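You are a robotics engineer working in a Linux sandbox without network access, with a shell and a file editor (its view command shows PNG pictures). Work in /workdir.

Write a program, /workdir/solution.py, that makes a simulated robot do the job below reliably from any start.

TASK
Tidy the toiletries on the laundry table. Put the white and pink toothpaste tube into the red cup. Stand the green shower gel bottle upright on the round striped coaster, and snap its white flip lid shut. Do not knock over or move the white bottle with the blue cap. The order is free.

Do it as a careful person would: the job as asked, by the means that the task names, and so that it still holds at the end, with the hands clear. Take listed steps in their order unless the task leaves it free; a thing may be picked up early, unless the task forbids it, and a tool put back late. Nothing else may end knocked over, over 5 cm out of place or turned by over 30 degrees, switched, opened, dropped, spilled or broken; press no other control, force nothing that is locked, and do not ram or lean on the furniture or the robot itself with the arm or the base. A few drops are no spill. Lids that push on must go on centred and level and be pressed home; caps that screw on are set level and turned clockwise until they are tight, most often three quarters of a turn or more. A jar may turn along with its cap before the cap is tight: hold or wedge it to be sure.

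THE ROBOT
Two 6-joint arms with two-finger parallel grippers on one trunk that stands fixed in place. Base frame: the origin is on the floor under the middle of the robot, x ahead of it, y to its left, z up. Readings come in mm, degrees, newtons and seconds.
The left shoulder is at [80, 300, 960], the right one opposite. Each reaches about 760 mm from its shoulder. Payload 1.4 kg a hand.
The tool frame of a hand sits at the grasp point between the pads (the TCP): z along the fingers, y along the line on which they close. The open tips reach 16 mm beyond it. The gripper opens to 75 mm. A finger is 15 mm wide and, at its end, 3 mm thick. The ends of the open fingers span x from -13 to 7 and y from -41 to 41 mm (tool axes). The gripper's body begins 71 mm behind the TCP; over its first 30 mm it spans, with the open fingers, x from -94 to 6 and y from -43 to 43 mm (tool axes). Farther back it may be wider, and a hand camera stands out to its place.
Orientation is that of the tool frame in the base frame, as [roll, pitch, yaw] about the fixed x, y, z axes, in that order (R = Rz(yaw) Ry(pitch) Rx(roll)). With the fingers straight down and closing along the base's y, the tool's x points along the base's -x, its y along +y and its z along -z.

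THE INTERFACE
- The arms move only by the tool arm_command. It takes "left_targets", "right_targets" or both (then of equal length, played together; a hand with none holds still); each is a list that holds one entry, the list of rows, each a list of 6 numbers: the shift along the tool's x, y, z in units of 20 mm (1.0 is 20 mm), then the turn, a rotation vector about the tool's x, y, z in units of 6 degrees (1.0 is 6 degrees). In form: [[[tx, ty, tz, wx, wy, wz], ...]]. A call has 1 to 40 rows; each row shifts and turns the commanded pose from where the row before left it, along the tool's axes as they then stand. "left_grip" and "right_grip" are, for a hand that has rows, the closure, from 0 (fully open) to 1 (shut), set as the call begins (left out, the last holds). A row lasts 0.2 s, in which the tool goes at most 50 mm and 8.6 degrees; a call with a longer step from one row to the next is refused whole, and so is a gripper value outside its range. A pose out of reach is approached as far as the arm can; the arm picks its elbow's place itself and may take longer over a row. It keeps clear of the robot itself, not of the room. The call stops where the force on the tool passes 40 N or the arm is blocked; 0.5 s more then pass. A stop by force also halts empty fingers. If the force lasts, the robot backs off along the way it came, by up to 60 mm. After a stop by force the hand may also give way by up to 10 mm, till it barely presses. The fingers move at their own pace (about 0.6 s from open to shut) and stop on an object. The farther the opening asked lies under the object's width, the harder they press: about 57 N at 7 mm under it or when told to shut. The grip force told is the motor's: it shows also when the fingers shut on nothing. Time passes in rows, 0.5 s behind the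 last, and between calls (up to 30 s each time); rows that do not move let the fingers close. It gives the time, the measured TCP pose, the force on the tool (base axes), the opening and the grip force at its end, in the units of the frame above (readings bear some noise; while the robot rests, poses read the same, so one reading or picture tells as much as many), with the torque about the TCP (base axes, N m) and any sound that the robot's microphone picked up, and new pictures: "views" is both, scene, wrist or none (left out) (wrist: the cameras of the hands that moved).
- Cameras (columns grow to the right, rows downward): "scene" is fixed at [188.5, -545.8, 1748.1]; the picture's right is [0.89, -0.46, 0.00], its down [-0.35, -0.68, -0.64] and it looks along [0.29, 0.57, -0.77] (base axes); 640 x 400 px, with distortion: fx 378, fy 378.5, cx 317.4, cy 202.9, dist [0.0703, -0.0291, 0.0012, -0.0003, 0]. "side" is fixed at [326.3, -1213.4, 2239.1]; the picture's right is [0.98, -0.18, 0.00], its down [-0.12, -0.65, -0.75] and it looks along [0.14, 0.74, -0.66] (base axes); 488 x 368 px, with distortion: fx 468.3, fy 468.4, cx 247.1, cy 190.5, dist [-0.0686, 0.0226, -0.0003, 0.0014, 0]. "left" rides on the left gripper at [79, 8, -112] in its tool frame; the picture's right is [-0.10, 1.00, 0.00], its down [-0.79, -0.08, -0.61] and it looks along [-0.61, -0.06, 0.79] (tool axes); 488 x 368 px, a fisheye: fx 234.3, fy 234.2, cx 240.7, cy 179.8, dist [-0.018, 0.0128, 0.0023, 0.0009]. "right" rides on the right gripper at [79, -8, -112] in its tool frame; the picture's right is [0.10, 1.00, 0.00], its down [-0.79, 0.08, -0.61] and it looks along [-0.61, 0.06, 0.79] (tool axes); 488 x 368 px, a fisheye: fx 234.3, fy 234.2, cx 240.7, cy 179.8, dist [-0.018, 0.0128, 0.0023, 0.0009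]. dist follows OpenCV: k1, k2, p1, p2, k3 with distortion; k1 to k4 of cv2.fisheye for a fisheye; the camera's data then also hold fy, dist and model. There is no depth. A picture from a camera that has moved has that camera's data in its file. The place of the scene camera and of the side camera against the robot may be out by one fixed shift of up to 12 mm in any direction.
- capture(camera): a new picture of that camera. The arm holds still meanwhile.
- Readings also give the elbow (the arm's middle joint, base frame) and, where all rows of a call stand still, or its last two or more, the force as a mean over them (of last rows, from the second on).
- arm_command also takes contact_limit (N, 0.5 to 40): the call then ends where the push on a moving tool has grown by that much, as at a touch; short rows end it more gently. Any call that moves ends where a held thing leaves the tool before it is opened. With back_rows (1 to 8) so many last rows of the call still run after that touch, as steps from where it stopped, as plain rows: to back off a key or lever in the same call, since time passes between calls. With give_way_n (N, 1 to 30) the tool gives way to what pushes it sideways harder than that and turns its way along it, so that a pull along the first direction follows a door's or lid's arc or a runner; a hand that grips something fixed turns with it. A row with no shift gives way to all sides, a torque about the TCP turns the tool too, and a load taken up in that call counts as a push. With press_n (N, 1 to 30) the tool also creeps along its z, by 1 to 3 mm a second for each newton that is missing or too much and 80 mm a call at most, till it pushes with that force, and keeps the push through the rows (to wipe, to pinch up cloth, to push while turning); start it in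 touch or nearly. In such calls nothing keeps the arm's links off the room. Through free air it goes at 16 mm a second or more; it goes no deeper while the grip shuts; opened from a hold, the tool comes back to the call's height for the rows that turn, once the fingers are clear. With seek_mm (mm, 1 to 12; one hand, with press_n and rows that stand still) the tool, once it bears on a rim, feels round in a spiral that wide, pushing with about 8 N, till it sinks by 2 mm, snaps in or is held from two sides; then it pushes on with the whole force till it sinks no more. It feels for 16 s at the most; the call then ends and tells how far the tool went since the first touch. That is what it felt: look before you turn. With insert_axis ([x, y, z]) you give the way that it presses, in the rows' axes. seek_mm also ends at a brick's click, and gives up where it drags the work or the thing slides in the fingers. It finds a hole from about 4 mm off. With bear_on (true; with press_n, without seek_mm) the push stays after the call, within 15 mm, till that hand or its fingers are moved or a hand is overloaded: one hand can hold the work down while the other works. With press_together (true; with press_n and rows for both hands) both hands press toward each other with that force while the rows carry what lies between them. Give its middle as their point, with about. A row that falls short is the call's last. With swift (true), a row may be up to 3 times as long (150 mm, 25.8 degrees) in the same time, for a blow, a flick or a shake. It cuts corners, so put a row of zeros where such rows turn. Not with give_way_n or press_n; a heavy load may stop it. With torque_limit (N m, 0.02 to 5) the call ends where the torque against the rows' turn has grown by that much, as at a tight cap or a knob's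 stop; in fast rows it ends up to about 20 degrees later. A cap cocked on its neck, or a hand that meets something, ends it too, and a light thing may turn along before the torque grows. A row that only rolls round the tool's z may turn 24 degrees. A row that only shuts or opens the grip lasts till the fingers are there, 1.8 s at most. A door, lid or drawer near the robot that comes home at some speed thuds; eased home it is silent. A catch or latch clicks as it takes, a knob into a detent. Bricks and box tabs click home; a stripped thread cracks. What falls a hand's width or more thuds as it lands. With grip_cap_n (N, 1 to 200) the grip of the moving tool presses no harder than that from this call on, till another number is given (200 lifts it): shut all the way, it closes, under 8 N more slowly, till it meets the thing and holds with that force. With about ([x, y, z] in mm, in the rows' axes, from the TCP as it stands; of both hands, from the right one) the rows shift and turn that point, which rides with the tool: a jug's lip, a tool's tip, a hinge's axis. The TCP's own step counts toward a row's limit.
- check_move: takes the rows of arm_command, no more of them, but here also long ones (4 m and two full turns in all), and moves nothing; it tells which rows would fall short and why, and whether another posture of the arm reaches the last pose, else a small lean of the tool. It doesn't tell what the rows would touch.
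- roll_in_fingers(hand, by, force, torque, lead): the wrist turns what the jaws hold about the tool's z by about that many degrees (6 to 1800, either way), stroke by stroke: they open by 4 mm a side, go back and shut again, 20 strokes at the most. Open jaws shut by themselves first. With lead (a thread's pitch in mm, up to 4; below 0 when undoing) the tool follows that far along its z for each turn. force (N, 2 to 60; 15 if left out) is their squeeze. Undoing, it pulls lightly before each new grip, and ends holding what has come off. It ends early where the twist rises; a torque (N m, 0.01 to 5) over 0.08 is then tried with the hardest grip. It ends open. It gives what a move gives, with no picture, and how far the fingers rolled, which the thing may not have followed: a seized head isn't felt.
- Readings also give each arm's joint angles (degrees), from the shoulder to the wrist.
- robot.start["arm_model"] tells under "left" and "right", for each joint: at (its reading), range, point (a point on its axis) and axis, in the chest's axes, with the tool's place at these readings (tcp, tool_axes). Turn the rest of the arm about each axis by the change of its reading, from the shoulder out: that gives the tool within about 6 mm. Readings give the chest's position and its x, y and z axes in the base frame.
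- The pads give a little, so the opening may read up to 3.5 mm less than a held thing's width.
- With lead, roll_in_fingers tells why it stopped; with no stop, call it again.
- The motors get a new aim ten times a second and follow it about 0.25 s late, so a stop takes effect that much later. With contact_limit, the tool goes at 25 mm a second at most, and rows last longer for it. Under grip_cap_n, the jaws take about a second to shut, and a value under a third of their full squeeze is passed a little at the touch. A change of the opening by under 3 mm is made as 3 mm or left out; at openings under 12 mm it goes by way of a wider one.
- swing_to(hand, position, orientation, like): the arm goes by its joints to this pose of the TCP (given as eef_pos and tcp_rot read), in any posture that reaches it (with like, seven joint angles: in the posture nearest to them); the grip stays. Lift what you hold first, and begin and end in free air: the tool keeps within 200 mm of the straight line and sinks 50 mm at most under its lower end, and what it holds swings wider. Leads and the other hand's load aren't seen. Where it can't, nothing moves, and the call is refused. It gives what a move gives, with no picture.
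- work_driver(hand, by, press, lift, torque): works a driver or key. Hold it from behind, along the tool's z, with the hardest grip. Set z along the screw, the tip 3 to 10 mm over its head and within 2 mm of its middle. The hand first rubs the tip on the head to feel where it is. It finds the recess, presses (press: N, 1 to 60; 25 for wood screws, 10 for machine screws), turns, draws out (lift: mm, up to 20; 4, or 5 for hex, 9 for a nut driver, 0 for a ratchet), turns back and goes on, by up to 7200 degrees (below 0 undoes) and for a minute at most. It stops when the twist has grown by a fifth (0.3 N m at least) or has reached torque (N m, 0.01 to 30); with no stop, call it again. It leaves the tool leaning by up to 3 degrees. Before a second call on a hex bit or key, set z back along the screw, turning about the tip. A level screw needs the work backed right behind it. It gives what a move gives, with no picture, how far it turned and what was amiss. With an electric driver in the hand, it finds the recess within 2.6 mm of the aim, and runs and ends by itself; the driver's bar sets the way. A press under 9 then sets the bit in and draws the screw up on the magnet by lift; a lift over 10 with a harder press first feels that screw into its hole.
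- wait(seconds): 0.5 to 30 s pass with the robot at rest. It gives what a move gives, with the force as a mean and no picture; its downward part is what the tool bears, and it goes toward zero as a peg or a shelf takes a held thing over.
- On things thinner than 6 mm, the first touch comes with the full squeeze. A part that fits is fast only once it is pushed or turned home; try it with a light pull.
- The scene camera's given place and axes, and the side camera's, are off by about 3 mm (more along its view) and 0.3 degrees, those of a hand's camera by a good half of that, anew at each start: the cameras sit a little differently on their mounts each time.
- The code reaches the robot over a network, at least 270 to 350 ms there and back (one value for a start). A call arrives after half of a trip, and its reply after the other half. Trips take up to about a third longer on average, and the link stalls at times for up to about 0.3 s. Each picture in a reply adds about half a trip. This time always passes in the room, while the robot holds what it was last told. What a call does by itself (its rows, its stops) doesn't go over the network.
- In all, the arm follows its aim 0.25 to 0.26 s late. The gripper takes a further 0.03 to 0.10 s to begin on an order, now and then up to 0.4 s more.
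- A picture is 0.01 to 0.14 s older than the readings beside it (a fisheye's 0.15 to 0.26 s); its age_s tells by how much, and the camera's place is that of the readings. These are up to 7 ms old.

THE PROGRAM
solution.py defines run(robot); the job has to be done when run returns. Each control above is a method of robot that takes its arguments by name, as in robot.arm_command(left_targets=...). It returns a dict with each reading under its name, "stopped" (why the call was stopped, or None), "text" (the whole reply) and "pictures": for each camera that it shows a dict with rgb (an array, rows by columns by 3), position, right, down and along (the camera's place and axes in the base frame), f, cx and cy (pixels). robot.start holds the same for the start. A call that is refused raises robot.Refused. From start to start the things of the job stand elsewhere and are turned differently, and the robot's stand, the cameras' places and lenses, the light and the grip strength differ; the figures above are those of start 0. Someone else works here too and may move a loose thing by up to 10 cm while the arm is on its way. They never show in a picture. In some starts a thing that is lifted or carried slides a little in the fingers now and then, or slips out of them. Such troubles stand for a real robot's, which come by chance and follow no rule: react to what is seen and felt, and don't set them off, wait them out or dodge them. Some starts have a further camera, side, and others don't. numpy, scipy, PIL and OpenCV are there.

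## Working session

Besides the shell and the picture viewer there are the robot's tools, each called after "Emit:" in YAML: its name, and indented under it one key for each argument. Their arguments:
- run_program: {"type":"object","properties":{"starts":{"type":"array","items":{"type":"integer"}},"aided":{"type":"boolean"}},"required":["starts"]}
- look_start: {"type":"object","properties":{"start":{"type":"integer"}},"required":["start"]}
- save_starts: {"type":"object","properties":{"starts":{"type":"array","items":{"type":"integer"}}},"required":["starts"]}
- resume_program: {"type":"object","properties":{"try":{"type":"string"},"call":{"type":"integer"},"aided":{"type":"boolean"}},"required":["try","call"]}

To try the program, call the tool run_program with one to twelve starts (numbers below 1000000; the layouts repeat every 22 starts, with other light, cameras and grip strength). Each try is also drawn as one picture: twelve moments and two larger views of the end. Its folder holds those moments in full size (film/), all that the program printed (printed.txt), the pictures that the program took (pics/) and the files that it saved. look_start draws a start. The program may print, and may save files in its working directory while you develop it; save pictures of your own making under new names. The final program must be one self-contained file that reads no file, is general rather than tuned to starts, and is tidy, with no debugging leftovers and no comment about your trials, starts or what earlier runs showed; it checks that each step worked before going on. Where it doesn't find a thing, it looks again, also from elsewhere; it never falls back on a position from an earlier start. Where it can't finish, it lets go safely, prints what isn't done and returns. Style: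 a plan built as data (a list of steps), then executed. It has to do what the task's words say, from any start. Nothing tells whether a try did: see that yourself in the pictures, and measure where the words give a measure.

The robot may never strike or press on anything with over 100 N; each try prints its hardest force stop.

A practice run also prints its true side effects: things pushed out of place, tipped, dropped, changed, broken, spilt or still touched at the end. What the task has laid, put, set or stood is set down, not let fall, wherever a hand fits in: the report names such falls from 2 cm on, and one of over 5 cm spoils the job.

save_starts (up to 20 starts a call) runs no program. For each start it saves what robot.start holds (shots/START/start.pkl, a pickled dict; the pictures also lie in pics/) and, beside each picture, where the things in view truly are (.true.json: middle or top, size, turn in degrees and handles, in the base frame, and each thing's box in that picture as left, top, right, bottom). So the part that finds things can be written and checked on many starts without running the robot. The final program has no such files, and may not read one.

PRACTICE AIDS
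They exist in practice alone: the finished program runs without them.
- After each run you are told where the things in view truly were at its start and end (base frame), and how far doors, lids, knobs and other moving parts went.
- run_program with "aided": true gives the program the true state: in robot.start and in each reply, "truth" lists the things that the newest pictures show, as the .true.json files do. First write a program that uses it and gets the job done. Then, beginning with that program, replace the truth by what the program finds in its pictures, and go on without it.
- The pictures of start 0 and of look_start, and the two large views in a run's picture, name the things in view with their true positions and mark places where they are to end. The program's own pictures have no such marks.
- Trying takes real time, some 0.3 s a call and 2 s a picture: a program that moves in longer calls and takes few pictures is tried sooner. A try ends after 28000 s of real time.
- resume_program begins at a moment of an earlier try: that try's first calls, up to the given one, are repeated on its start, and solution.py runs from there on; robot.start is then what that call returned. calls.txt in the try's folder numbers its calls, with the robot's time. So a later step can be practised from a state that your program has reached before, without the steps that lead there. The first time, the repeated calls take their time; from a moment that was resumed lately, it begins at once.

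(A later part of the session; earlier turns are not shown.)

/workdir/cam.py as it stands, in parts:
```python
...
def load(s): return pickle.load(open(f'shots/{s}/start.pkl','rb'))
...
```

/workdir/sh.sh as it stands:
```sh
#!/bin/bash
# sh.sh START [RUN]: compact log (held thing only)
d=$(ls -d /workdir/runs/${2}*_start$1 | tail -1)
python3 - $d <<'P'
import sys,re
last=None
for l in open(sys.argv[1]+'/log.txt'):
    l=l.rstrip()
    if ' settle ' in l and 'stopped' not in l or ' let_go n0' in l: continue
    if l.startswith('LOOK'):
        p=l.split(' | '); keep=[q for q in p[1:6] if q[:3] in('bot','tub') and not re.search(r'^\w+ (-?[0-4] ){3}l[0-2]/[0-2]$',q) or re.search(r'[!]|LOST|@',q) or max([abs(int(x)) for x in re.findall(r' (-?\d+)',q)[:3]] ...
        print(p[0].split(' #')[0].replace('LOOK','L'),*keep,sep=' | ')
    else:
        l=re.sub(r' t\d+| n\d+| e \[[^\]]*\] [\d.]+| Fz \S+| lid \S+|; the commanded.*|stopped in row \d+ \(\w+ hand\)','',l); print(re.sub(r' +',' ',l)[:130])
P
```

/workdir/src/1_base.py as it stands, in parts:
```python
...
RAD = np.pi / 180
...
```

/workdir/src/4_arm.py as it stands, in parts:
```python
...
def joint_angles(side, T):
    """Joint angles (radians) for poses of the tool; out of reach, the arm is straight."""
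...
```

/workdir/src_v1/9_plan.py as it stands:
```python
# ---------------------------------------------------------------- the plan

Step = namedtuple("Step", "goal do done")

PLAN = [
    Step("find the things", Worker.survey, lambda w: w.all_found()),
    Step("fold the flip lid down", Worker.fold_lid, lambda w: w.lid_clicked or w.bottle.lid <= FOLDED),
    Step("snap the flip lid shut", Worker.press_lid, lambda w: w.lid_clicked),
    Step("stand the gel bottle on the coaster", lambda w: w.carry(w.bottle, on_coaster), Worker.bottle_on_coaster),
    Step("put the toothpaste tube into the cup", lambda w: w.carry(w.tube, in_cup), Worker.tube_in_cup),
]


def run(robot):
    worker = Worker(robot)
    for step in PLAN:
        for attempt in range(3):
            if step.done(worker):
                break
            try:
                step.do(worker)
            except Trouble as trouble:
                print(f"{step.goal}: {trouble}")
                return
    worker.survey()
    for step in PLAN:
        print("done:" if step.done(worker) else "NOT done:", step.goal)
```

```bash
cd /workdir && cat src/6_ways.py src/7_choices.py
```

```text
# ---------------------------------------------------------------- finding a way

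class Room:
    """Tells how clear a pose is and finds ways between poses."""

    def __init__(self, world):
        self.world, self.random = world, np.random.default_rng(1)
        self.first_places = {}
        self.note_table()

    def note_table(self):
        """Takes the corners of the table's part in use from where the things were first seen."""
        self.first_places = {**{thing: thing.place for thing in self.world.known}, **self.first_places}
        places = np.array([*self.first_places.values()]).reshape(-1, 3)
        self.low, self.high = places.min(0, initial=1000), places.max(0, initial=-1000)

    def free(self, spots, thing):
        """Which of these spots lie on the table, well clear of all but this thing."""
        inside = ((spots > self.low - 12) & (spots < self.high + 12))[..., :2].all(-1)
        gaps = [other.distance(spots) for other in self.world.known if other is not thing]
        return inside & (np.min(gaps, 0) > 50)

    def furniture(self, points):
        """Distance to the zones beside, behind and above the work."""
        x, y, z = np.moveaxis(points, -1, 0)
        left, right = max(420, self.high[1] + 130), min(-385, self.low[1] - 115)
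        return np.min([left - y, 890 - x,
                       np.maximum.reduce([y - right, 340 - x, z - 1180]),
                       np.maximum.reduce([left - 100 - y, 240 - x, 1285 - z]),
                       np.maximum(690 - x, 1285 - z)], 0)

    def clearance(self, arm, tools, opening, load=None, ignore=None, underway=False):
        """For poses of the tool: how far the arm and its load (thing, grip) keep from all else.

        Underway, the other arm counts where it is. At work it will be at home, and the fingers
        may come close to the table.
        """
        middles, radii = arm.balls(tools, opening)
        if load is not None:
            ignore, grip = load
            skin = placed(tools, apply(grip, ignore.skin()))
            middles = np.concatenate([middles, skin], -2)
            radii = np.r_[radii, np.zeros(skin.shape[-2])]
        coaster = self.world.things["coaster"]
        ground = middles[..., 2] - TABLE + 5
        if coaster.pose is not None:
            ground = np.minimum(ground, coaster.distance(middles))
        if not underway:
            ground[..., :2 * len(FINGER_BALLS)] += 25
        gaps = [thing.distance(middles) for thing in self.world.known if thing not in (ignore, coaster)]
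        other = next(other for other in self.world.arms.values() if other is not arm)
        centres, sizes = other.balls(other.pose if underway else other.home, FULLY_OPEN)
        gaps.append((cdist(middles.reshape(-1, 3), centres) - sizes - 10).min(1).reshape(ground.shape))
        return (np.min([ground, self.furniture(middles), *gaps], 0) - radii).min(-1)

    def stopovers(self, arm, start, goal):
        """Poses that a way from start to goal might pass through; a load stays over the table."""
        ends, count, draw = np.array([start, goal]), 60, self.random.uniform
        near = [shifted(backed(ends, back), up * UP) for back in (0, 60) for up in (0, 40, 110)][1:]
        line = between(start, goal, 5, 2)
        some = line[self.random.integers(len(line), size=count)]
        places = some[:, :3, 3] + draw([-130, -130, 0], [60, 130, 0], (count, 3))
        places[:, 2] += 230 * draw(0, 1, count) ** 2
        heading = bearing(places - arm.base) + draw(-35, 35, count)
        if arm.held is None:
            axes = pointing(heading, draw(10, 70, count))
        else:
            axes = turn("z", (heading - bearing(some[:, :3, 1]) + 90)[:, None]) @ some[:, :3, :3]
        poses = np.concatenate([*near, pose(places, axes)])
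        nearest = -np.inf if arm.held is None else min(self.low[0], *ends[:, 0, 3]) - 15
        return poses[(np.hypot(*(poses[:, :2, 3] - arm.base[:2]).T) > 170) & (poses[:, 0, 3] > nearest)]

    def way(self, arm, goal, opening):
        """Poses that lead the tool to the goal, as clear of everything as can be had."""
        ends, load = np.array([arm.pose, goal]), arm.held and (arm.held, arm.grip)

        def spare(poses):
            return (self.clearance(arm, poses, opening, load, underway=True),
                    arm.leeway(poses, arm.weight))

        def passable(poses, margin):
            (gap, leeway), away = spare(poses), effort(poses[:, None], ends)
            return ((gap > (end_gaps - 2 + 0.2 * away).min(1, initial=margin))
                    & (leeway > (end_leeway - 0.5 + 0.03 * away).min(1, initial=2)))

        end_gaps, end_leeway = spare(ends)
        for margin in (28, 28, 18, 18, 10, 10):
            nodes = self.stopovers(arm, *ends)
            nodes = np.concatenate([ends, nodes[passable(nodes, margin)]])
            height = np.maximum(nodes[:, 2, 3] - ends[:, 2, 3].min(), 0) * (load is not None)
            cost = effort(nodes[:, None], nodes) * (1 + np.add.outer(height, height) / 150) + 30
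            path = cheapest_path(cost, lambda a, b: passable(between(*nodes[[a, b]], 12, 4), margin).all())
            if path:
                return list(nodes[path])
        raise Trouble(f"no clear way for the {arm.side} arm")


def cheapest_path(cost, is_open):
    """The nodes after node 0, up to node 1, on the cheapest path whose legs are all open."""
    shut, opened = 1e6, set()
    while True:
        total, onward = dijkstra(cost, indices=1, return_predecessors=True)
        if total[0] >= shut:
            return None
        path = [0]
        while path[-1] != 1:
            path.append(onward[path[-1]])
        for a, b in sorted(set(zip(path, path[1:])) - opened):
            if not is_open(a, b):
                cost[a, b] = cost[b, a] = shut
                break
            opened.add((a, b))
        else:
            return path[1:]


# ---------------------------------------------------------------- where to grip, where to let go

Aims = namedtuple("Aims", "final entry cost")           # poses of a thing; it comes in by entry
Carry = namedtuple("Carry", "cost arm grasp")
Release = namedtuple("Release", "cost final entry")     # poses of the tool
STAND_OFF = 65.0                                        # the hand comes and goes straight this far
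HOVER = 25.0
NEAR = 14.0                                             # a pose this near needs no new look
HANDY = np.array([470.0, 0, TABLE])                     # both hands can turn every way near here
FOLDED = 20                                             # a lid open no wider can be pressed from above
LID_FRONT = np.array([0, -12, 187.5])                   # where the fingers meet the folded lid
YAWS = pose(axes=turn("z", np.arange(0, 360, 10)[:, None]))


def aims_at(arm, places, options):
    """Aims for an upright thing, turned any way, at or under these places.

    An option is (lean, shift, depth, rise, price): leaning and shifted toward the arm, to spare
    its reach, the foot ends depth under the place and comes in from rise over it.
    """
    places = np.reshape(places, (-1, 3))
    ahead, aims = pose(places, turn("z", bearing(places - arm.base)[:, None]))[:, None], []
    for lean, shift, depth, rise, price in options:
        T = (ahead @ pose([-shift, 0, 0], turn("y", -lean)) @ YAWS).reshape(-1, 4, 4)
        aims.append((backed(T, depth), backed(T, -rise), np.full(len(T), float(price))))
    return Aims(*map(np.concatenate, zip(*aims)))


def on_coaster(room, arm, thing):
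    return aims_at(arm, room.world.things["coaster"].place + COASTER_TOP * UP,
                   [(0, 0, 0, HOVER, 0), (0, 9, 0, HOVER, 15), (4, 9, 0, HOVER, 30)])


def in_cup(room, arm, thing):
    return aims_at(arm, room.world.things["cup"].place + CUP_RIM * UP,
                   [(0, 0, 81, 20, 0), (8, 5, 81, 22, 4), (15, 10, 80, 24, 10),
                    (22, 12, 71, 25, 22), (0, 0, 68, 20, 30), (30, 12, 60, 28, 45)])


def right_below(room, arm, thing):
    spot = np.r_[thing.place[:2], TABLE]
    rise = np.clip(thing.place[2] - TABLE, 8, HOVER)
    return aims_at(arm, spot, [(0, 0, 0, rise, 0 if room.free(spot, thing) else np.inf)])


def table_spots(room):
    x, y = grid(np.arange(room.low[0], room.high[0], 35), np.arange(room.low[1], room.high[1], 35))
    spots = np.stack([x, y, TABLE + 0 * x], -1)
    return spots[np.linalg.norm(spots - HANDY, axis=1).argsort()]


def stood_handy(room, arm, thing):
    spots = table_spots(room)
    aims = aims_at(arm, spots[room.free(spots, thing)][:40], [(0, 0, 0, HOVER, 0)])
    return aims._replace(cost=np.linalg.norm(aims.final[:, :3, 3] - HANDY, axis=1) / 10)


def laid_handy(room, arm, thing):
    """Aims for laying a thing down near the robot, its foot toward it, to be stood up from there."""
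    spots, middle = table_spots(room)[:60], 85 * UP
    lying = next(group for group in thing.postures() if abs(group[0][2, 2]) < 0.5)
    lying = max(lying, key=lambda T: T[2, :2] @ thing.pose[2, :2])
    turned = YAWS @ shifted(lying, -apply(lying, middle) * [1, 1, 0])
    final = shifted(turned, (spots - TABLE * UP)[:, None]).reshape(-1, 4, 4)
    final = final[room.free(placed(final, np.outer([0, 1, 2], middle)), thing).all(1)]
    outward = placed(final, [middle])[:, 0] - arm.base
    cost = np.linalg.norm(outward, axis=1) / 5 - 60 * (unit(outward) * final[:, :3, 2]).sum(1)
    return Aims(final, shifted(final, HOVER * UP), cost - cost.min(initial=np.inf))


def standing_grasps(thing):
    """Poses of the tool in which its fingers can shut on the thing, and what speaks against each."""
    heights, deeper = ((158,), 8) if thing.name == "bottle" else ((112, 124), 0)
    heading, dip, height = grid(np.arange(0, 360, 10.0), np.arange(0, 65, 7.5), heights)
    tools = backed(pose(apply(thing.pose, np.outer(height, UP)), pointing(heading, dip)), -deeper)
    askew = np.degrees(np.arccos(np.clip(abs(tools[:, :3, 1] @ thing.pose[:3, 1]), 0, 1)))
    if thing.name == "bottle":
        return tools, 12 * ramp(askew, 35, 10) + abs(dip - 25) / 5
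    cost = askew / 2 + abs(dip - 25) / 5 + (height - 112) / 4
    return tools[askew < 36], cost[askew < 36]


def lying_grasps(room, thing):
    """The same for a thing that lies: across its axis, with the open tips just over the table."""
    heights, prices = np.array(thing.kind["lying_grips"], float).T
    which, flip, slant, tilt = grid(range(len(heights)), (0, 180), range(-60, 61, 10), range(-18, 19, 6))
    axes = pointing(bearing(thing.pose[:3, 2]), 90) @ turn("zyx", np.c_[flip, slant, tilt])
    tools = pose(apply(thing.pose, np.outer(heights[which], UP)), axes)
    tips, coaster = placed(tools, OPEN_TIPS), room.world.things["coaster"]
    ground = TABLE + (0 if coaster.pose is None else COASTER_TOP * (coaster.distance(tips) < 8))
    back = np.maximum((ground + 3 - tips[..., 2]).max(1), 0) / -axes[:, 2, 2]
    cost = prices[which] + abs(slant) / 10 + abs(tilt) / 2 + 15 * ramp(back, 5, 12)
    return shifted(tools, -back[:, None] * axes[..., 2])[back < 12], cost[back < 12]


def tightness(leeway, gap):
    """What speaks against poses that leave little leeway or clearance."""
    return np.where((leeway > 1.5) & (gap > 6),
                    25 * ramp(leeway, 15, 0) ** 2 + 40 * ramp(gap, 35, 5) ** 2, np.inf)


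def detour(start, poses):
    """What speaks against going to these poses rather than staying at the start."""
    way = effort(start, poses)
    return way / 25 + 5 * ramp(way, NEAR, 2 * NEAR)


def best_release(room, arm, thing, grip, aims, start, limit=np.inf):
    """The best way to bring the thing, so held, to one of the aims, or None."""
    final, entry, best = aims.final @ inverse(grip), aims.entry @ inverse(grip), None
    ways = np.array([final, entry, backed(final, STAND_OFF)])
    leeway = arm.leeway(ways, np.array([0, thing.kind["weight"], 0])[:, None, None]).min(0)
    cost = aims.cost + detour(start, entry)
    at_least = cost + tightness(leeway, np.inf)
    for k in np.array_split(at_least.argsort()[:150], 6):
        k = k[at_least[k] < limit]
        if len(k):
            gap = np.minimum(room.clearance(arm, ways[:, k], 60, ignore=thing).min(0),
                             room.clearance(arm, shifted(entry[k], 30 * UP), 0, (thing, grip)))
            total = cost[k] + tightness(leeway[k], gap)
            if total.min() < limit:
                limit, n = total.min(), k[total.argmin()]
                best = Release(limit, final[n], entry[n])
    return best


def best_carry(room, thing, goal):
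    """The best arm and grasp with which to bring the thing to its goal, or None."""
    best, limit = None, np.inf
    tools, own_cost = lying_grasps(room, thing) if thing.lies else standing_grasps(thing)
    ways = np.array([tools, shifted(tools, HOVER * UP), backed(tools, STAND_OFF)])
    for arm in room.world.arms.values():
        leeway = arm.leeway(ways, np.array([0, thing.kind["weight"], 0])[:, None, None]).min(0)
        k, aims = np.flatnonzero(leeway > 0), goal(room, arm, thing)
        if not len(k) or not len(aims.cost):
            continue
        gap = room.clearance(arm, ways[:, k], FULLY_OPEN, ignore=thing).min(0)
        cost = own_cost[k] + tightness(leeway[k], gap) + detour(arm.pose, ways[2, k])
        for grasp, so_far in zip(tools[k[cost.argsort()]], np.sort(cost)):
            if so_far >= limit:
                break
            grip = inverse(grasp) @ thing.pose
            release = best_release(room, arm, thing, grip, aims, grasp, limit - so_far)
            if release:
                limit = so_far + release.cost
                best = Carry(limit, arm, grasp)
    return best


def lid_arc(bottle, axes, angles):
    """Poses of the tool whose fingertips lie on the outside of the lid at these angles."""
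    tips = apply(bottle.pose, [HINGE + turn("x", -angle) @ [0, -29, 7.4] for angle in angles])
    return pose(tips[:, None] - axes @ FINGERTIP, axes)


def cheapest(options):
    """The arm and the pose of least cost, from (arm, poses, costs) for each arm."""
    arm, poses, cost = min(options, key=lambda option: option[2].min())
    if cost.min() == np.inf:
        raise Trouble("no arm reaches the lid")
    return arm, poses[cost.argmin()]


def folds(room, bottle):
    """For each arm: poses behind the open lid from which to fold it down, and their costs."""
    aside, dip = grid(np.arange(-60, 61, 10.0), np.arange(15, 61, 5.0))
    for arm in room.world.arms.values():
        axes = pointing(bearing(bottle.place - arm.base) + aside, dip)
        low, high = lid_arc(bottle, axes, [0, bottle.lid])
        start = shifted(high, 35 * bottle.pose[:3, :3] @ turn("x", -bottle.lid) @ UP)
        ways = np.array([low, high, start, shifted(high, HOVER * UP)])
        tight = tightness(arm.leeway(ways).min(0), room.clearance(arm, ways, 0, ignore=bottle).min(0))
        yield arm, start, tight + abs(dip - 30) / 5 + detour(arm.pose, start)


def presses(room, bottle):
    """For each arm: poses in which the shut fingers lie flat on the lid's front rim, and their costs.

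    The wrist can press hardest with the hand turned far aside.
    """
    for arm in room.world.arms.values():
        heading = bearing(bottle.place - arm.base) + np.arange(-65, 66, 2.5)
        from_hinge = -np.cos((heading - bearing(bottle.pose[:3, 1])) * RAD)
        axes = pointing(heading, 1 + 4 * from_hinge)
        touch = pose(apply(bottle.pose, LID_FRONT) - axes @ FINGER_FLANK, axes)
        ways = np.array([touch, shifted(touch, HOVER * UP)])
        leeway = np.minimum(arm.leeway(ways).min(0), arm.leeway(touch, -30) + 2)
        tight = tightness(leeway, room.clearance(arm, ways, 0, ignore=bottle).min(0))
        strength = MOST_WIND_UP / abs(levers(arm.side, touch, FINGER_FLANK) / STIFFNESS).max(-1)
        yield arm, touch, (tight + detour(arm.pose, ways[1])) / 5 - strength + 2 * from_hinge
```

```bash
cd /workdir && cat src/8_work.py src/9_plan.py dev/log.py dev/knock_only.py dev/xlib.py
```

```text
# ---------------------------------------------------------------- doing the work

LOOKOUTS = [(-30, 320, 60), (30, 320, 60), (0, 420, 45)]        # heading, reach and dip of the hand
LAST_LEG = 110.0                                # this far from its goal, the hand stops for a look
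EMPTY = 1.5                                     # fingers that are less open hold nothing
LOOSENED = 18.0                                 # a thing that has slid this far is gripped anew


class Worker:
    def __init__(self, robot):
        self.world = World(robot)
        self.room = Room(self.world)
        self.arms = list(self.world.arms.values())
        self.bottle, self.tube, self.cup, self.coaster = (
            self.world.things[name] for name in ("bottle", "tube", "cup", "coaster"))
        self.withdrawn = False                  # both hands are at home and have looked from there
        self.lid_clicked = False

    # ------------------------------------------------------------ going and looking

    def travel(self, arm, goal, opening=None, short_by=0.0):
        self.withdrawn = False
        way = [arm.pose, *self.room.way(arm, goal, arm.opening if opening is None else opening)]
        poses = np.concatenate([between(a, b, 10, 3) for a, b in zip(way, way[1:])])
        left = np.r_[np.cumsum(effort(poses[:0:-1], poses[-2::-1]))[::-1], 0]
        stride = 2 if arm.held else 3
        poses = poses[left >= short_by] if left[0] > 1.6 * short_by else poses
        arm.move(poses[::-stride][::-1], stride=40, opening=opening)

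    def park(self, arm):
        if effort(arm.pose, arm.home) > 40:
            self.travel(arm, arm.home)

    def feel(self, arm):
        """Makes sure that the hand still has what it took."""
        arm.play([], still=3)
        if arm.opening < EMPTY:
            raise Trouble(f"the {self.world.release(arm).name} has slipped out of the fingers")

    def look(self, arm, *things):
        """Looks from where the arm is; these things must not be gone."""
        if arm.held:
            self.feel(arm)
        self.world.look(arm)
        if arm.held and arm.held.seen < 1:
            self.feel(arm)
        for thing in things:
            if thing.seen < 0:
                raise Trouble(f"the {thing.name} is no longer where it was")

    def approach(self, choose, things, opening=None):
        """Goes to the pose that choose names and looks from there, until the choice stays the same."""
        for visit in range(10):
            arm, ready, choice = choose()
            if visit and effort(arm.pose, ready) < NEAR:
                arm.settle(ready)
                return arm, choice
            for other in self.arms:
                if other is not arm:
                    self.park(other)
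            self.travel(arm, ready, opening, LAST_LEG)
            self.look(arm, *things)
        raise Trouble("the things don't keep still")

    def survey(self):
        """Draws both hands back and looks at everything."""
        if not self.world.known:
            self.world.look()
            self.room.note_table()
        for arm in self.arms:
            self.park(arm)
        self.world.look(*self.arms)
        self.world.drop_denied()
        self.room.note_table()
        self.withdrawn = True

    def find(self):
        """Surveys the table and, while a thing is missing, looks for it from elsewhere."""
        self.survey()
        for arm, (heading, reach, dip) in itertools.product(self.arms, LOOKOUTS):
            if not self.all_found():
                place = arm.base + turn("z", heading) @ [reach, 0, 200]
                with suppress(Trouble):
                    self.park(next(other for other in self.arms if other is not arm))
                    self.travel(arm, pose(place, pointing(heading, dip)))
                    self.world.look(arm)
                    self.room.note_table()

    def recover(self):
        """After trouble: looks at what has happened, and again with the hands drawn back."""
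        for arm in self.arms:
            if effort(arm.pose, arm.home) > 40:
                arm.send([])
                self.world.look(arm)
                try:
                    self.park(arm)
                except Trouble:
                    arm.send([shifted(backed(arm.pose, 40), 20 * UP)], stride=10)
        with suppress(Trouble):
            self.survey()

    # ------------------------------------------------------------ the lid

    def note_click(self, arm):
        if arm.clicked:
            self.lid_clicked, self.bottle.lid = True, 0

    def fold_lid(self):
        def choose():
            arm, start = cheapest(folds(self.room, self.bottle))
            return arm, start, start[None, :3, :3]

        arm, axes = self.approach(choose, [self.bottle], opening=0)
        if self.bottle.lid > FOLDED:
            arc = lid_arc(self.bottle, axes, np.arange(self.bottle.lid, 9, -10))[:, 0]
            arm.clicked = False
            arm.move(arc, stride=6)
            arm.settle(arc[-1], within=3)
            self.note_click(arm)
            arm.move([shifted(arc[-1], HOVER * UP)], stride=10)
            self.look(arm, self.bottle)

    def press_lid(self):
        def choose():
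            if self.bottle.lid > FOLDED or self.bottle.lies:
                raise Trouble("the lid isn't ready to be pressed")
            arm, touch = cheapest(presses(self.room, self.bottle))
            return arm, shifted(touch, HOVER * UP), touch

        arm, touch = self.approach(choose, [self.bottle], opening=0)
        arm.clicked = False
        arm.move([shifted(touch, 8 * UP)], stride=8)
        arm.settle(shifted(touch, 8 * UP))
        arm.move([touch], stride=4)
        for force in np.arange(3, 42, 2.5):
            stopped = arm.send([touch], lift=-force, still=2)
            off = arm.pose[:3, 3] - touch[:3, 3]
            if stopped or arm.clicked or np.hypot(*off[:2]) > 10 or off[2] < -12 - force * 0.6:
                break
        self.note_click(arm)
        arm.move([touch])
        arm.move([shifted(touch, HOVER * UP)], stride=10)
        self.look(arm, self.bottle)

    # ------------------------------------------------------------ carrying

    def take_up(self, thing, goals):
        """Grips the thing so that it can be brought to the first of the goals that allows it."""
        def choose():
            for goal in goals:
                carry = best_carry(self.room, thing, goal)
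                if carry:
                    return carry.arm, backed(carry.grasp, STAND_OFF), carry.grasp
            raise Trouble(f"no arm can take the {thing.name}")

        arm, grasp = self.approach(choose, [thing], opening=FULLY_OPEN)
        arm.move([backed(grasp, 25)], stride=12)
        arm.settle(backed(grasp, 25), within=3)
        arm.move([grasp], stride=8)
        arm.settle(grasp)
        arm.fingers(0, grip_cap_n=thing.kind["squeeze"])
        if arm.opening < EMPTY:
            arm.fingers(FULLY_OPEN)
            arm.move([backed(grasp, STAND_OFF)], stride=10)
            raise Trouble(f"the fingers missed the {thing.name}")
        arm.held, arm.grip = thing, inverse(arm.pose) @ thing.pose
        arm.send([shifted(arm.pose, HOVER * UP)], stride=6)
        return arm

    def set_down(self, arm, goals, target):
        """Brings the held thing to the first of the goals that its grip allows."""
        thing = arm.held

        def choose():
            for goal in goals:
                aims = goal(self.room, arm, thing)
                release = len(aims.cost) and best_release(self.room, arm, thing, arm.grip, aims, arm.pose)
                if release:
                    return arm, release.entry, release
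            raise Trouble(f"the {thing.name} can't be put down as it is held")

        _, release = self.approach(choose, target)
        almost = shifted(release.final, 8 * UP)
        arm.move([almost], stride=8)
        arm.settle(almost, within=3)
        arm.move([shifted(release.final, -2 * UP)], lift=0, stride=4, still=2)
        self.let_go(arm)

    def let_go(self, arm):
        arm.send([], lift=0, trim=np.zeros(6))
        arm.fingers(min(arm.opening + 40, FULLY_OPEN))
        self.world.release(arm)
        arm.move([backed(shifted(arm.pose, 4 * UP), STAND_OFF)], stride=10)
        self.world.look(arm)

    def carry(self, thing, goal, *target):
        """Carries the thing to its goal or, failing that, to where it can be taken up better."""
        goals = [goal, stood_handy, laid_handy]
        arm = self.take_up(thing, goals if thing.lies else goals[:2])
        held_at = inverse(arm.grip)[:3, 3]
        for attempt in range(5):
            try:
                self.look(arm)
                slid = np.linalg.norm(inverse(arm.grip)[:3, 3] - held_at)
                first = [right_below] if slid > LOOSENED and not thing.lies else []
                if attempt < 3:
                    return self.set_down(arm, first + goals, target)
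                return self.set_down(arm, [right_below, *goals[1:]], [])
            except Trouble as trouble:
                if arm.held is None:
                    raise
                print(f"while carrying the {thing.name}: {trouble}")
        height = apply(arm.pose @ arm.grip, thing.skin())[:, 2].min() - TABLE
        arm.send([shifted(arm.pose, -height * UP)], stride=5, contact_limit=8)
        self.let_go(arm)

    # ------------------------------------------------------------ checks

    def knows(self, names):
        return all(self.world.things[name].pose is not None for name in names)

    def all_found(self):
        return self.knows(KINDS)

    def bottle_on_coaster(self):
        foot = apply(inverse(self.coaster.pose), self.bottle.place)
        return self.bottle.seen >= 0 and self.bottle.lean < 6 and np.hypot(*foot[:2]) < 20

    def tube_in_cup(self):
        foot = apply(inverse(self.cup.pose), self.tube.place)
        return self.tube.seen >= 0 and not self.tube.lies and np.hypot(*foot[:2]) < 35 and foot[2] < 50


# ---------------------------------------------------------------- the plan

Step = namedtuple("Step", "goal needs tries do done")

PLAN = [
    Step("find the things", [], 4, Worker.find, Worker.all_found),
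    Step("have the gel bottle upright for its lid", ["bottle"], 4,
         lambda w: w.carry(w.bottle, stood_handy), lambda w: w.lid_clicked or not w.bottle.lies),
    Step("fold the flip lid down", ["bottle"], 5, Worker.fold_lid, lambda w: w.bottle.lid <= FOLDED),
    Step("snap the flip lid shut", ["bottle"], 4, Worker.press_lid, lambda w: w.lid_clicked),
    Step("stand the gel bottle on the coaster", ["bottle", "coaster"], 10,
         lambda w: w.carry(w.bottle, on_coaster, w.coaster), Worker.bottle_on_coaster),
    Step("put the toothpaste tube into the cup", ["tube", "cup"], 10,
         lambda w: w.carry(w.tube, in_cup, w.cup), Worker.tube_in_cup),
    Step("draw the hands back and look over the work", [], 6, Worker.survey, lambda w: w.withdrawn),
]


def run(robot):
    worker, tried = Worker(robot), Counter()

    def is_done(step):
        return worker.knows(step.needs) and step.done(worker)

    def is_due(step):
        return worker.knows(step.needs) and tried[step.goal] < step.tries and not is_done(step)

    while step := next(filter(is_due, PLAN), None):
        tried[step.goal] += 1
        try:
            step.do(worker)
        except (Trouble, robot.Refused) as trouble:
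            print(f"{step.goal}: {trouble}")
            worker.recover()
    left = [step.goal for step in PLAN if not is_done(step)]
    print("Not done: " + "; ".join(left) if left else "All done.")

# ---- development logging (not part of the final program)
import pickle, copy, sys, time
_log=open('log.txt','w',buffering=1)
def L(*a): print(*a,file=_log)
_looks=[]
class _Spy:
    def __init__(s,r): s.r=r; s.start=r.start; s.n=0; s.truth=tr(r.start); s.pics={}; s.t=0
    def capture(s,**k):
        o=s.r.capture(**k); s.n+=1; s.truth.update(tr(o)); s.fresh.update(tr(o)); s.pics[k['camera']]=s.n; return o
    def arm_command(s,**k):
        o=s.r.arm_command(**k); s.n+=1; s.t=o['t']; return o
    def __getattr__(s,n): return getattr(s.r,n)
def snapshot(w):
    d=dict(doubt=w.doubt.copy(),cams={c.name:c.pose.copy() for c in w.cameras})
    d['things']={n:{k:copy.deepcopy(v) for k,v in vars(t).items() if k!='kind'} for n,t in w.things.items()}
    d['arms']={n:{k:(v.name if isinstance(v,Thing) else copy.deepcopy(v)) for k,v in vars(a).items() if k not in('robot','reply')} for n,a in w.arms.items()}
    return d
def errs(w,T):
    o=''
    for n,t in w.things.items():
        if t.pose is None: o+=' | %s LOST'%n[:3]; continue
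        o+=' | %s%s'%(n[:3],['?','','!'][t.seen])
        if NAMES[n] in T:
            q=T[NAMES[n]]; e=apply(t.pose,{'bottle':87.5,'tube':82.3,'cup':44.7,'coaster':4,'cleaner':103}[n]*UP)-q['centre']
            o+=' %.0f %.0f %.0f'%tuple(e+0.01)
            if n in('bottle','tube'): o+=' l%.0f/%s'%(t.lean,q['tilt'])
        else: o+=' @%.0f %.0f %.0f l%.0f'%(*t.place,t.lean)
    return o+' | lid %s/%s'%(w.things['bottle'].lid,T.get('shower gel bottle flip lid',{}).get('now'))
_look=World.look
def look(w,*arms,**k):
    r=w.robot; r.pics={}; r.fresh={}; before=snapshot(w); t0=time.process_time()
    out=_look(w,*arms,**k)
    _looks.append(dict(before=before,arms=[a.side for a in arms],pics=r.pics,truth=r.fresh)); pickle.dump(_looks,open('looks.pkl','wb'))
    L('LOOK%d #%d %s %.1fs'%(len(_looks)-1,r.n,''.join(a.side[0] for a in arms),time.process_time()-t0)+errs(w,r.fresh))
    return out
World.look=look
_send=Arm.send
def send(a,way,**k):
    st=_send(a,way,**k); e=difference(a.pose,way[-1]) if len(way) else np.zeros(6)
    L('   %s#%d t%.0f %s n%d'%(a.side[0],a.robot.n,a.robot.t,sys._getframe(2 if sys._getframe(1).f_code.co_name=='move' else 1).f_code.co_name,len(way)),a.pose[:3,3].round().astype(int),'e',e[:3].round(),'%.1f'%(np.linalg.norm(e[3:])/RAD),'lift %.0f'%a.lift,'Fz',a.reply[a.side+'_wrist_force'][2],'op',a.opening,a.reply[a.side+'_grasp_force'],state(a.reply,'BT' if a.held is None else a.held.name[0].upper()) if a.held or 'lid' in sys._getframe(1).f_code.co_name else '',brief(a.reply))
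    return st
Arm.send=send
_play=Arm.play
_plays=[]
def play(a,aims,*p,**k):
    c0,r0=a.command,a.reading
    st=_play(a,aims,*p,**k)
    _plays.append(dict(side=a.side,n=a.robot.n,c0=c0,r0=r0,aims=np.array(aims),c=a.command,r=a.reading,st=st,held=a.held and a.held.name,lift=a.lift,F=a.reply[a.side+'_wrist_force'],q=a.reply.get(a.side+'_joint angles')))
    pickle.dump(_plays,open('plays.pkl','wb'))
    return st
Arm.play=play
_run=run
def run(robot): _run(_Spy(robot))

# ---- development: tip each thing out of the hand once
_set_down=Worker.set_down; _knocked=set()
def set_down(w,arm,goals,target):
    t=arm.held
    if t.name not in _knocked and t.name in KNOCK:
        _knocked.add(t.name); rng=np.random.default_rng(SEED+int(abs(tr(w.world.robot.start)['toothpaste tube']['centre'][0]))+len(t.name))
        for k in range(200):
            a=rng.uniform(0,360); f=rng.uniform(0,0.6); d=turn('z',a)[:,0]
            T=shifted(arm.pose,f*(target[0].place-t.place)*[1,1,0]+5*UP); foot=(T@arm.grip)[:3,3]
            R=pose(foot)@pose(axes=Rotation.from_rotvec(np.cross(UP,d)*24*RAD).as_matrix())@pose(-foot); T2=R@T
            line=np.r_[foot[:2],TABLE+20]+np.outer([0,60,120,190],d)
            if arm.leeway(T2)>3 and line[:,0].min()>w.room.low[0]-25 and min(o.distance(line).min() for o in w.world.known if o is not t)>(35 if k<150 else 10) and w.room.clearance(arm,T2[None],75,ignore=t)[0]>10 and w.room.furniture(line).min()>30: break
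        L('KNOCK',t.name,'toward %.0f'%a,'f %.2f'%f,k)
        w.travel(arm,T); arm.move([T2],stride=10); arm.fingers(75); arm.move([backed(T2,50)]); arm.fingers(0)
        w.look(arm)
    return _set_down(w,arm,goals,target)
Worker.set_down=set_down

np.set_printoptions(precision=1,suppress=True,linewidth=200)
NAMES={'bottle':'shower gel bottle','tube':'toothpaste tube','cup':'glazed cup','coaster':'beaded coaster','cleaner':'cream cleaner'}
def tr(reply): return {t['name']:t for t in reply.get('truth',[])}
def brief(r): return ' / '.join(l for l in r['text'].split('\n') if not l.startswith(('right_','left_','chest','t:','left joints','right joints')))
def say(tag,arm,goal=None):
    r=arm.reply; e=difference(arm.pose,arm.pose if goal is None else goal)
    print(tag,arm.side[0],'t',r['t'],'at',arm.pose[:3,3],'err',e[:3],e[3:]/RAD,'F',arm.force,'op',arm.opening,r[arm.side+'_grasp_force'],brief(r))
def seed(w,reply):
    T=tr(reply)
    for n,t in w.things.items():
        if NAMES[n] in T:
            t.pose=pose(list(T[NAMES[n]]['centre'][:2])+[900],turn('z',T[NAMES[n]]['yaw'])); w.forget(t,spread(.5,.5,.5,.3,.3,1))
def state(reply,which='B'):
    T=tr(reply); o=''
    for k,n in (('B','shower gel bottle'),('T','toothpaste tube'),('C','glazed cup')):
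        if n in T and k in which: o+=' %s%s y%d tilt %s'%(k,[int(v) for v in T[n]['centre']],T[n]['yaw'],T[n]['tilt'])
    if 'shower gel bottle flip lid' in T: o+=' lid %s'%T['shower gel bottle flip lid']['now']
    return o
def report(w,*arms):
    for a in arms: print('   offs',a.offsets/RAD,'rest',a.rest[:3],a.rest[3:]/RAD,'true-read',a.pose[:3,3]-a.reading[:3,3],[(t.name[:3],)+tuple(int(x) for x in w.views[a].match(t,w.known)) for t in w.known], 'lid',w.things['bottle'].lid)
def settle(arm,goal,n=2,**kw):
    for i in range(n):
        if apart(arm.pose,goal)[0]<1.2: break
        arm.send([goal],still=1,**kw)
```

```bash
cd /workdir && ls runs/020_start15 && ./sh.sh 15 020 | tail -75
```

```text
calls.txt
film.png
log.txt
looks.pkl
plays.pkl
printed.txt
solution.py
L41 | tub 5 1 1 l1/0
 l#253 travel [ 608 336 1088] lift 2 op 36.7 45.4 B[597, 329, 1022] y-23 tilt 0
L42 | tub 5 1 1 l1/0
 l#260 set_down [ 610 335 1067] lift 2 op 36.7 45.6 B[597, 328, 1000] y-23 tilt 1
 l#263 set_down [ 610 334 1061] lift 0 op 36.7 45.1 B[598, 328, 996] y-23 tilt 1
 l#266 let_go [ 559 305 1090] lift 0 op 74.5 0.0
L43 | tub 5 1 1 l1/0
 l#270 travel [ 454 46 1044] lift 0 op 74.5 0.1
L44 | tub 5 1 1 l1/0
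 l#274 travel [ 424 -36 1035] lift 0 op 74.5 0.0
L45 | tub 5 1 1 l1/0
 l#279 take_up [ 430 -76 1030] lift 0 op 74.5 0.1
 l#280 take_up [ 436 -100 1026] lift 0 op 74.5 0.1
 l#282 take_up [ 438 -101 1039] lift 1 op 14.8 10.8 T[432, -101, 994] y-81 tilt 1
L46
KNOCK tube toward 275 f 0.24 0
 l#287 travel [ 507 -91 1043] lift 1 op 14.8 11.1 T[500, -93, 1001] y-80 tilt 1
 l#288 set_down [ 514 -146 1057] lift 1 op 14.8 11.2 T[502, -128, 984] y-80 tilt 11
 l#290 set_down [ 504 -101 1061] lift 1 op 74.9 0.1 T[499, -110, 982] y-82 tilt 0
L47 | tub 7 10 3 l11/1
 l#296 travel [ 553 -56 1120] lift 0 op 0.8 0.1 T[523, -96, 983] y-71 tilt 0 : the held thing left the tool
 l#298 recover [ 553 -56 1120] lift 0 op 0.8 0.0
L48 | bot? 3 2 -1 l0/0 | tub 5 2 0 l0/0
 l#302 travel [ 258 303 1130] lift 0 op 0.8 0.0
L49 | tub 5 1 0 l0/0
 l#307 travel [ 442 55 1056] lift 0 op 74.9 0.1
L50 | tub 5 1 1 l0/0
 l#311 travel [ 503 -33 1038] lift 0 op 74.9 0.1
L51 | tub 5 1 1 l0/0
 l#316 take_up [ 518 -70 1032] lift 0 op 74.9 0.1
 l#318 take_up [ 527 -94 1027] lift 0 op 74.9 0.1
 l#321 take_up [ 528 -93 1039] lift 1 op 14.8 14.0 T[521, -96, 994] y-71 tilt 1
L52 | tub 5 2 -0 l1/1
 l#326 travel [ 614 -43 1104] lift 1 op 14.8 12.9 T[612, -50, 1063] y-40 tilt 6
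L53 | tub 5 2 -1 l6/6
 l#331 travel [ 697 -51 1161] lift 1 op 14.8 13.2 T[694, -58, 1073] y-29 tilt 5
L54 | tub 7 2 -0 l7/7
 l#338 settle [ 704 -55 1112] lift 0 op 14.8 12.9 T[698, -56, 1068] y-29 tilt 4 stops so far: 1 / : the arm was blocked
L55 | tub 6 2 1 l4/4
 l#343 travel [ 705 -54 1139] lift 1 op 14.8 13.2 T[702, -60, 1095] y-29 tilt 9 stops so far: 1
L56 | tub 6 1 0 l7/7
 l#348 settle [ 704 -55 1126] lift 0 op 14.8 12.8 T[699, -57, 1083] y-29 tilt 6 stops so far: 3 / : the arm was blocked
L57 | tub 6 1 1 l6/6
 l#353 travel [ 704 -54 1115] lift 0 op 14.8 12.6 T[702, -58, 1072] y-29 tilt 6 stops so far: 4 / : the arm was blocked
L58 | tub 6 1 1 l4/4
 l#358 travel [ 568 -15 1104] lift 1 op 14.4 11.6 T[580, -23, 1077] y-28 tilt 15 stops so far: 5
L59 | tub 5 1 0 l12/12
 l#363 travel [ 596 -25 1056] lift 1 op 14.4 12.0 T[589, -28, 1012] y-32 tilt 1 stops so far: 5
L60 | tub 5 2 -1 l2/2
 l#371 set_down [ 600 -27 1040] lift 1 op 14.4 11.5 T[595, -28, 995] y-31 tilt 1 stops so far: 5
 l#373 set_down [ 600 -28 1027] lift 0 op 14.4 12.1 T[595, -29, 983] y-31 tilt 0 stops so far: 5
 l#376 let_go [ 551 2 1049] lift 0 op 54.6 0.0 stops so far: 5
L61 | tub 5 1 0 l1/0
 l#380 travel [ 549 0 1040] lift 0 op 74.5 0.2 stops so far: 5
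L62 | tub 5 1 1 l1/0
 l#384 travel [ 548 2 1036] lift 0 op 74.5 0.1 stops so far: 5
L63 | tub 5 1 1 l1/0
 l#391 take_up [ 581 -18 1035] lift 0 op 74.5 0.0 stops so far: 5
 l#395 take_up [ 602 -29 1033] lift 0 op 74.5 0.0 stops so far: 5
 l#400 take_up [ 601 -28 1034] lift 0 op 13.3 10.2 T[592, -29, 985] y-31 tilt 3 stops so far: 6 / : the arm was blocked
L64 | tub 5 0 0 l2/3
 l#405 travel [ 698 -51 1166] lift 1 op 13.3 10.1 T[695, -58, 1071] y-19 tilt 5 stops so far: 6
L65 | tub 7 3 -2 l10/10
 l#410 travel [ 705 -54 1149] lift 1 op 13.3 9.0 T[697, -57, 1095] y-20 tilt 8 stops so far: 6
L66 | cle 7 3 -0 | tub 8 4 -3 l9/9
 l#417 set_down [ 720 -64 1054] lift 0 op 13.3 9.2 T[717, -69, 1006] y-21 tilt 7 stops so far: 7 / : the arm was blocked
L67 | tub 7 4 -5 l5/7
L68 | tub 8 4 -5 l5/7
L69 | tub 8 3 -5 l5/7
L70 | tub 7 3 -5 l5/7
 l#434 carry [ 718 -65 1039] lift 0 op 13.3 10.0 T[714, -67, 989] y-20 tilt 4 stops so far: 7 / : the force on the tool changed by
 l#437 let_go [ 661 -45 1050] lift 0 op 53.4 0.1 stops so far: 7
L71 | tub 5 -0 1 l2/0
 l#441 travel [ 263 305 1117] lift 0 op 53.4 0.1 stops so far: 7
L72 | tub 5 -0 1 l1/0
```

```bash
cd /workdir && cat dev/s2.py dev/t9.py; cat dev/ed.py; nproc; free -g
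```

```text
import sys,time; sys.path[:0]=['/workdir']
from cam import *
import glob as G
for f in sorted(G.glob('/workdir/src/[1-4]*.py')): exec(compile(open(f).read(),f,'exec'))
np.set_printoptions(precision=2,suppress=True,linewidth=200)
if __name__=='__main__':
  P=pickle.load(open(sys.argv[1]+'/plays.pkl','rb'))
  for p in P:
    ja=lambda T: joint_angles(p['side'],T)/RAD
    print(p['side'][0],p['n'],'dcmd',(ja(p['c'])-ja(p['c0']))[:4],'dq',(ja(p['r'])-ja(p['r0']))[:4],'lag',(ja(p['c'])-ja(p['r']))[:6],'dz %.1f'%(p['r'][2,3]-p['c'][2,3]),p['held'] or '',p['lift'])
# coverage of lying recovery
import sys; sys.path[:0]=['/workdir','/workdir/dev']
from t2 import *
from multiprocessing import Pool
name=sys.argv[1]
def job(i):
    rng=np.random.default_rng(i); w,room=true_world(i%22); t=w.things[name]; goal=on_coaster if name=='bottle' else in_cup
    for a in w.arms.values(): a.reading=a.home
    B=w.things['bottle']; B.lid=0; target=w.things['coaster' if name=='bottle' else 'cup']
    if name=='tube': B.pose=shifted(pose(w.things['coaster'].place,B.pose[:3,:3]),8*UP)
    p0=t.place.copy(); P=[T for g in list(t.postures())[1:] for T in g]
    for k in range(100):
        foot=p0+(target.place-p0)*rng.uniform(0,0.8)+rng.normal(0,15,3); foot[2]=0
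        t.pose=shifted(P[rng.integers(len(P))],foot); t.pose=shifted(t.pose,t.pose[:3,2]*[20,20,0])
        sk=apply(t.pose,t.skin())
        if min(o.distance(sk).min() for o in w.known if o is not t)>2 and apply(t.pose,70*UP)[0]>room.low[0]-50: break
    mid=apply(t.pose,80*UP); rel=bearing(t.pose[:3,2]); o=[]
    for step in range(4):
        for g in (goal,stood_handy,laid_handy):
            c=best_carry(room,t,g)
            if c: break
        if not c: o.append('NONE'); break
        grip=inverse(c.grasp)@t.pose; r=best_release(room,c.arm,t,grip,g(room,c.arm,t),c.grasp); a=c.arm; tag=''
        try:
            room.way(a,backed(c.grasp,STAND_OFF),75); a.reading=shifted(c.grasp,HOVER*UP); a.held,a.grip=t,grip; room.way(a,r.entry,20)
        except Trouble: tag='!way'
        a.held=None; a.reading=a.home
        o.append(g.__name__[:4]+'%s c%d z%d'%(tag,c.cost,inverse(grip)[2,3])); t.pose=r.final@grip
        if g is goal: break
    return i,mid[:2].round(),round(rel),o
R=Pool(2).map(job,range(int(sys.argv[2])),1)
for r in R:
    if len(r[3])>2 or 'NONE' in r[3] or '!' in str(r[3]) or 'v' in sys.argv: print(*r)
print(Counter(' '.join(x[:4] for x in r[3]) for r in R))
def sub(p,a,b):
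    import glob
    p=glob.glob('/workdir/src/%s*'%p)[0] if len(p)==1 else p
    s=open(p).read(); assert s.count(a)==1,(p,s.count(a),a); open(p,'w').write(s.replace(a,b))
2
               total        used        free      shared  buff/cache   available
Mem:               3           0           3           0           0           3
Swap:              0           0           0
```

```bash
cd /workdir && export OPENBLAS_NUM_THREADS=1 && cat > dev/s3.py <<'E'
import sys; sys.path[:0]=['/workdir','/workdir/dev']
from s2 import *
P=pickle.load(open(sys.argv[1]+'/plays.pkl','rb'))
a,b=int(sys.argv[2]),int(sys.argv[3])
np.set_printoptions(precision=1,suppress=True,linewidth=200)
for p in P:
    if a<=p['n']<=b:
        ja=lambda T: joint_angles(p['side'],T)/RAD
        aim=p['aims'][-1] if len(p['aims']) else p['c0']
        print(p['side'][0],p['n'],'aim',ja(aim),'read',ja(p['r']),'q',np.array(p['q']) if p['q'] else '',len(p['aims']),p['st'] or '')
E
python3 dev/s3.py runs/020_start15 330 356; python3 dev/s3.py runs/020_start15 390 420; grep -n -A3 -E '^ *(336|337|338) ' runs/020_start15/calls.txt | cut -c1-400
```

```text
l 331 aim [-29.5  47.6  41.5  -7.5  -0.7  -3.2] read [-29.5  46.2  42.2  -7.7  -1.3  -3. ] q [29.5 46.2  0.  42.2 -7.7 88.7  3. ] 7 
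l 332 aim [-29.5  47.6  41.5  -7.5  -0.7  -3.2] read [-29.5  47.1  42.1  -5.8  -1.4  -3. ] q [29.5 47.1  0.  42.  -5.8 88.7  3. ] 0 
l 336 aim [-29.4  49.4  39.5  -7.8  -0.4  -3.1] read [-29.3  50.   39.4  -5.7  -0.9  -3.1] q [29.4 50.   0.  39.3 -5.6 89.2  3.1] 1 
l 337 aim [-29.4  48.8  40.   -8.4  -0.5  -2.9] read [-29.5  50.6  40.1  -6.1  -0.6  -3.1] q [29.4 50.6  0.  39.9 -6.  89.4  3.1] 1 
l 338 aim [-29.3  47.7  40.   -8.7  -0.9  -2.8] read [-29.4  50.2  40.   -3.8  -0.9  -2.8] q [29.5 50.2  0.  40.  -3.8 89.2  2.8] 1 stopped in row 2 (left hand): the arm was blocked; the commanded pose is now the measured one
l 339 aim [-29.4  50.2  40.   -3.8  -0.9  -2.8] read [-29.5  50.2  40.1  -3.8  -0.7  -2.8] q [29.5 50.2  0.  40.  -3.8 89.2  2.8] 0 
l 343 aim [-29.2  48.8  38.8  -8.4  -1.6  -3.3] read [-29.2  49.9  39.   -7.5  -1.5  -3.1] q [29.3 49.8  0.  39.3 -7.7 88.6  3.1] 2 
l 344 aim [-29.2  48.8  38.8  -8.4  -1.6  -3.3] read [-29.3  50.2  39.2  -5.7  -1.5  -3.1] q [29.4 50.1  0.  39.2 -5.7 88.6  3.1] 0 stopped in row 3 (left hand): the arm was blocked; the commanded pose is now the measured one
l 348 aim [-29.3  49.7  38.   -7.4  -1.2  -3. ] read [-29.4  50.1  39.2  -5.3  -1.2  -3.1] q [29.3 50.2  0.  39.  -5.2 88.7  3.1] 1 stopped in row 2 (left hand): the arm was blocked; the commanded pose is now the measured one
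l 349 aim [-29.4  50.1  39.2  -5.3  -1.2  -3.1] read [-29.3  50.2  39.   -5.1  -1.3  -3.1] q [29.3 50.2  0.  39.  -5.2 88.7  3.1] 0 
l 353 aim [-29.1  49.   38.5  -8.4  -1.4  -2.6] read [-29.2  49.6  42.2  -7.3  -1.5  -2.8] q [29.2 49.7  0.  41.9 -7.1 88.4  2.8] 1 stopped in row 2 (left hand): the arm was blocked; the commanded pose is now the measured one
l 354 aim [-29.2  49.6  42.2  -7.3  -1.5  -2.8] read [-29.3  49.7  42.1  -5.5  -1.6  -2.8] q [29.3 49.8  0.  42.  -5.5 88.4  2.8] 0 stopped in row 3 (left hand): the arm was blocked; the commanded pose is now the measured one
l 390 aim [-33.8   9.8 117.  -36.6   1.6  -2.3] read [-33.7  11.4 116.6 -39.5   1.7  -2.1] q [ 33.7  11.4   0.  116.6 -39.6  91.6   2.1] 1 
l 391 aim [-33.1  19.7 106.5 -36.1   0.9  -1.9] read [-33.3  19.8 106.8 -39.2   1.2  -1.8] q [ 33.3  19.9   0.  106.8 -39.3  91.2   1.8] 4 
l 392 aim [-33.1  19.3 106.6 -35.2   0.8  -2.1] read [-33.3  19.9 106.6 -37.8   1.2  -1.8] q [ 33.3  19.8   0.  106.6 -37.8  91.2   1.9] 1 
l 393 aim [-33.1  18.9 106.8 -35.2   0.7  -2.2] read [-33.3  19.8 106.5 -37.7   1.2  -1.9] q [ 33.3  19.8   0.  106.6 -37.6  91.2   1.9] 1 
l 394 aim [-33.1  18.6 107.1 -35.2   0.7  -2.3] read [-33.3  19.8 106.5 -37.5   1.2  -2.1] q [ 33.3  19.8   0.  106.6 -37.6  91.2   2.1] 1 
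l 395 aim [-33.   24.9  99.8 -34.6   0.8  -1.9] read [-33.   24.7  99.9 -36.9   0.9  -1.9] q [ 33.1  24.7   0.   99.9 -36.8  91.    1.8] 3 
l 396 aim [-33.1  24.9  99.9 -33.7   0.9  -2. ] read [-33.1  24.6  99.9 -36.3   1.1  -1.9] q [ 33.1  24.7   0.   99.8 -36.3  91.    1.9] 1 
l 397 aim [-33.1  24.9 100.  -33.7   0.8  -2.1] read [-33.2  24.7  99.9 -36.4   1.1  -1.9] q [ 33.1  24.7   0.   99.8 -36.3  91.    1.9] 1 
l 398 aim [-33.   24.9 100.1 -33.7   0.6  -2.2] read [-33.1  24.7  99.9 -36.4   0.9  -1.9] q [ 33.1  24.8   0.   99.9 -36.4  91.    1.9] 1 
l 399 aim [-33.   24.9 100.1 -33.7   0.6  -2.2] read [-33.1  24.7  99.9 -36.3   1.   -1.8] q [ 33.1  24.8   0.   99.9 -36.3  91.    1.9] 0 
l 400 aim [-33.1  22.3  95.8 -32.2   1.   -1.8] read [-33.1  24.3  97.6 -31.3   1.1  -1.8] q [ 33.1  24.3   0.   97.5 -31.3  91.    1.9] 5 stopped in row 6 (left hand): the arm was blocked; the commanded pose is now the measured one
l 401 aim [-33.1  24.3  97.6 -31.3   1.1  -1.8] read [-33.1  24.3  97.6 -31.3   0.9  -1.8] q [ 33.1  24.3   0.   97.5 -31.3  91.    1.9] 0 
l 405 aim [-32.3  48.7  40.8 -10.4  12.   -3.8] read [-32.7  47.3  41.3 -10.3  12.4  -3.7] q [ 32.7  47.4   0.   41.1 -10.1 102.4   3.7] 10 
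l 406 aim [-32.3  48.7  40.8 -10.4  12.   -3.8] read [-32.6  47.8  40.6  -9.4  12.4  -3.7] q [ 32.7  47.9   0.   40.5  -9.4 102.4   3.7] 0 
l 410 aim [-31.7  50.8  36.   -7.8   9.7  -4.2] read [-32.   50.3  37.3  -7.   10.1  -4. ] q [ 32.   50.4   0.   37.   -6.9 100.1   4. ] 1 
l 411 aim [-31.7  50.8  36.   -7.8   9.7  -4.2] read [-32.   50.2  36.9  -6.9  10.1  -4. ] q [ 32.   50.4   0.   36.6  -6.8 100.1   4. ] 0 
l 415 aim [-31.7  53.1  31.9  -5.6   9.6  -3.8] read [-32.   52.2  32.4  -5.3  10.2  -3.9] q [ 32.   52.3   0.   32.2  -5.2 100.2   3.9] 1 
l 416 aim [-31.8  53.8  31.7  -4.9   9.3  -3.5] read [-31.9  52.9  32.   -4.    9.4  -3.6] q [31.9 52.9  0.  31.9 -4.  99.4  3.6] 1 
l 417 aim [-32.   53.4  52.7 -27.3   9.7  -3.5] read [-32.1  54.   51.  -23.1   9.9  -3.5] q [ 32.1  54.    0.   50.9 -23.1  99.9   3.5] 13 stopped in row 14 (left hand): the arm was blocked; the commanded pose is now the measured one
l 418 aim [-32.1  54.   51.  -23.1   9.9  -3.5] read [-32.1  54.   51.  -23.1   9.9  -3.5] q [ 32.1  54.    0.   50.9 -23.1  99.9   3.5] 0 
336:336 491.3 s arm_command
337:337 492.6 s arm_command
338:338 494.3 s arm_command
339-339 495.8 s arm_command
340-340 496.1 s capture
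341-341 496.6 s capture
```

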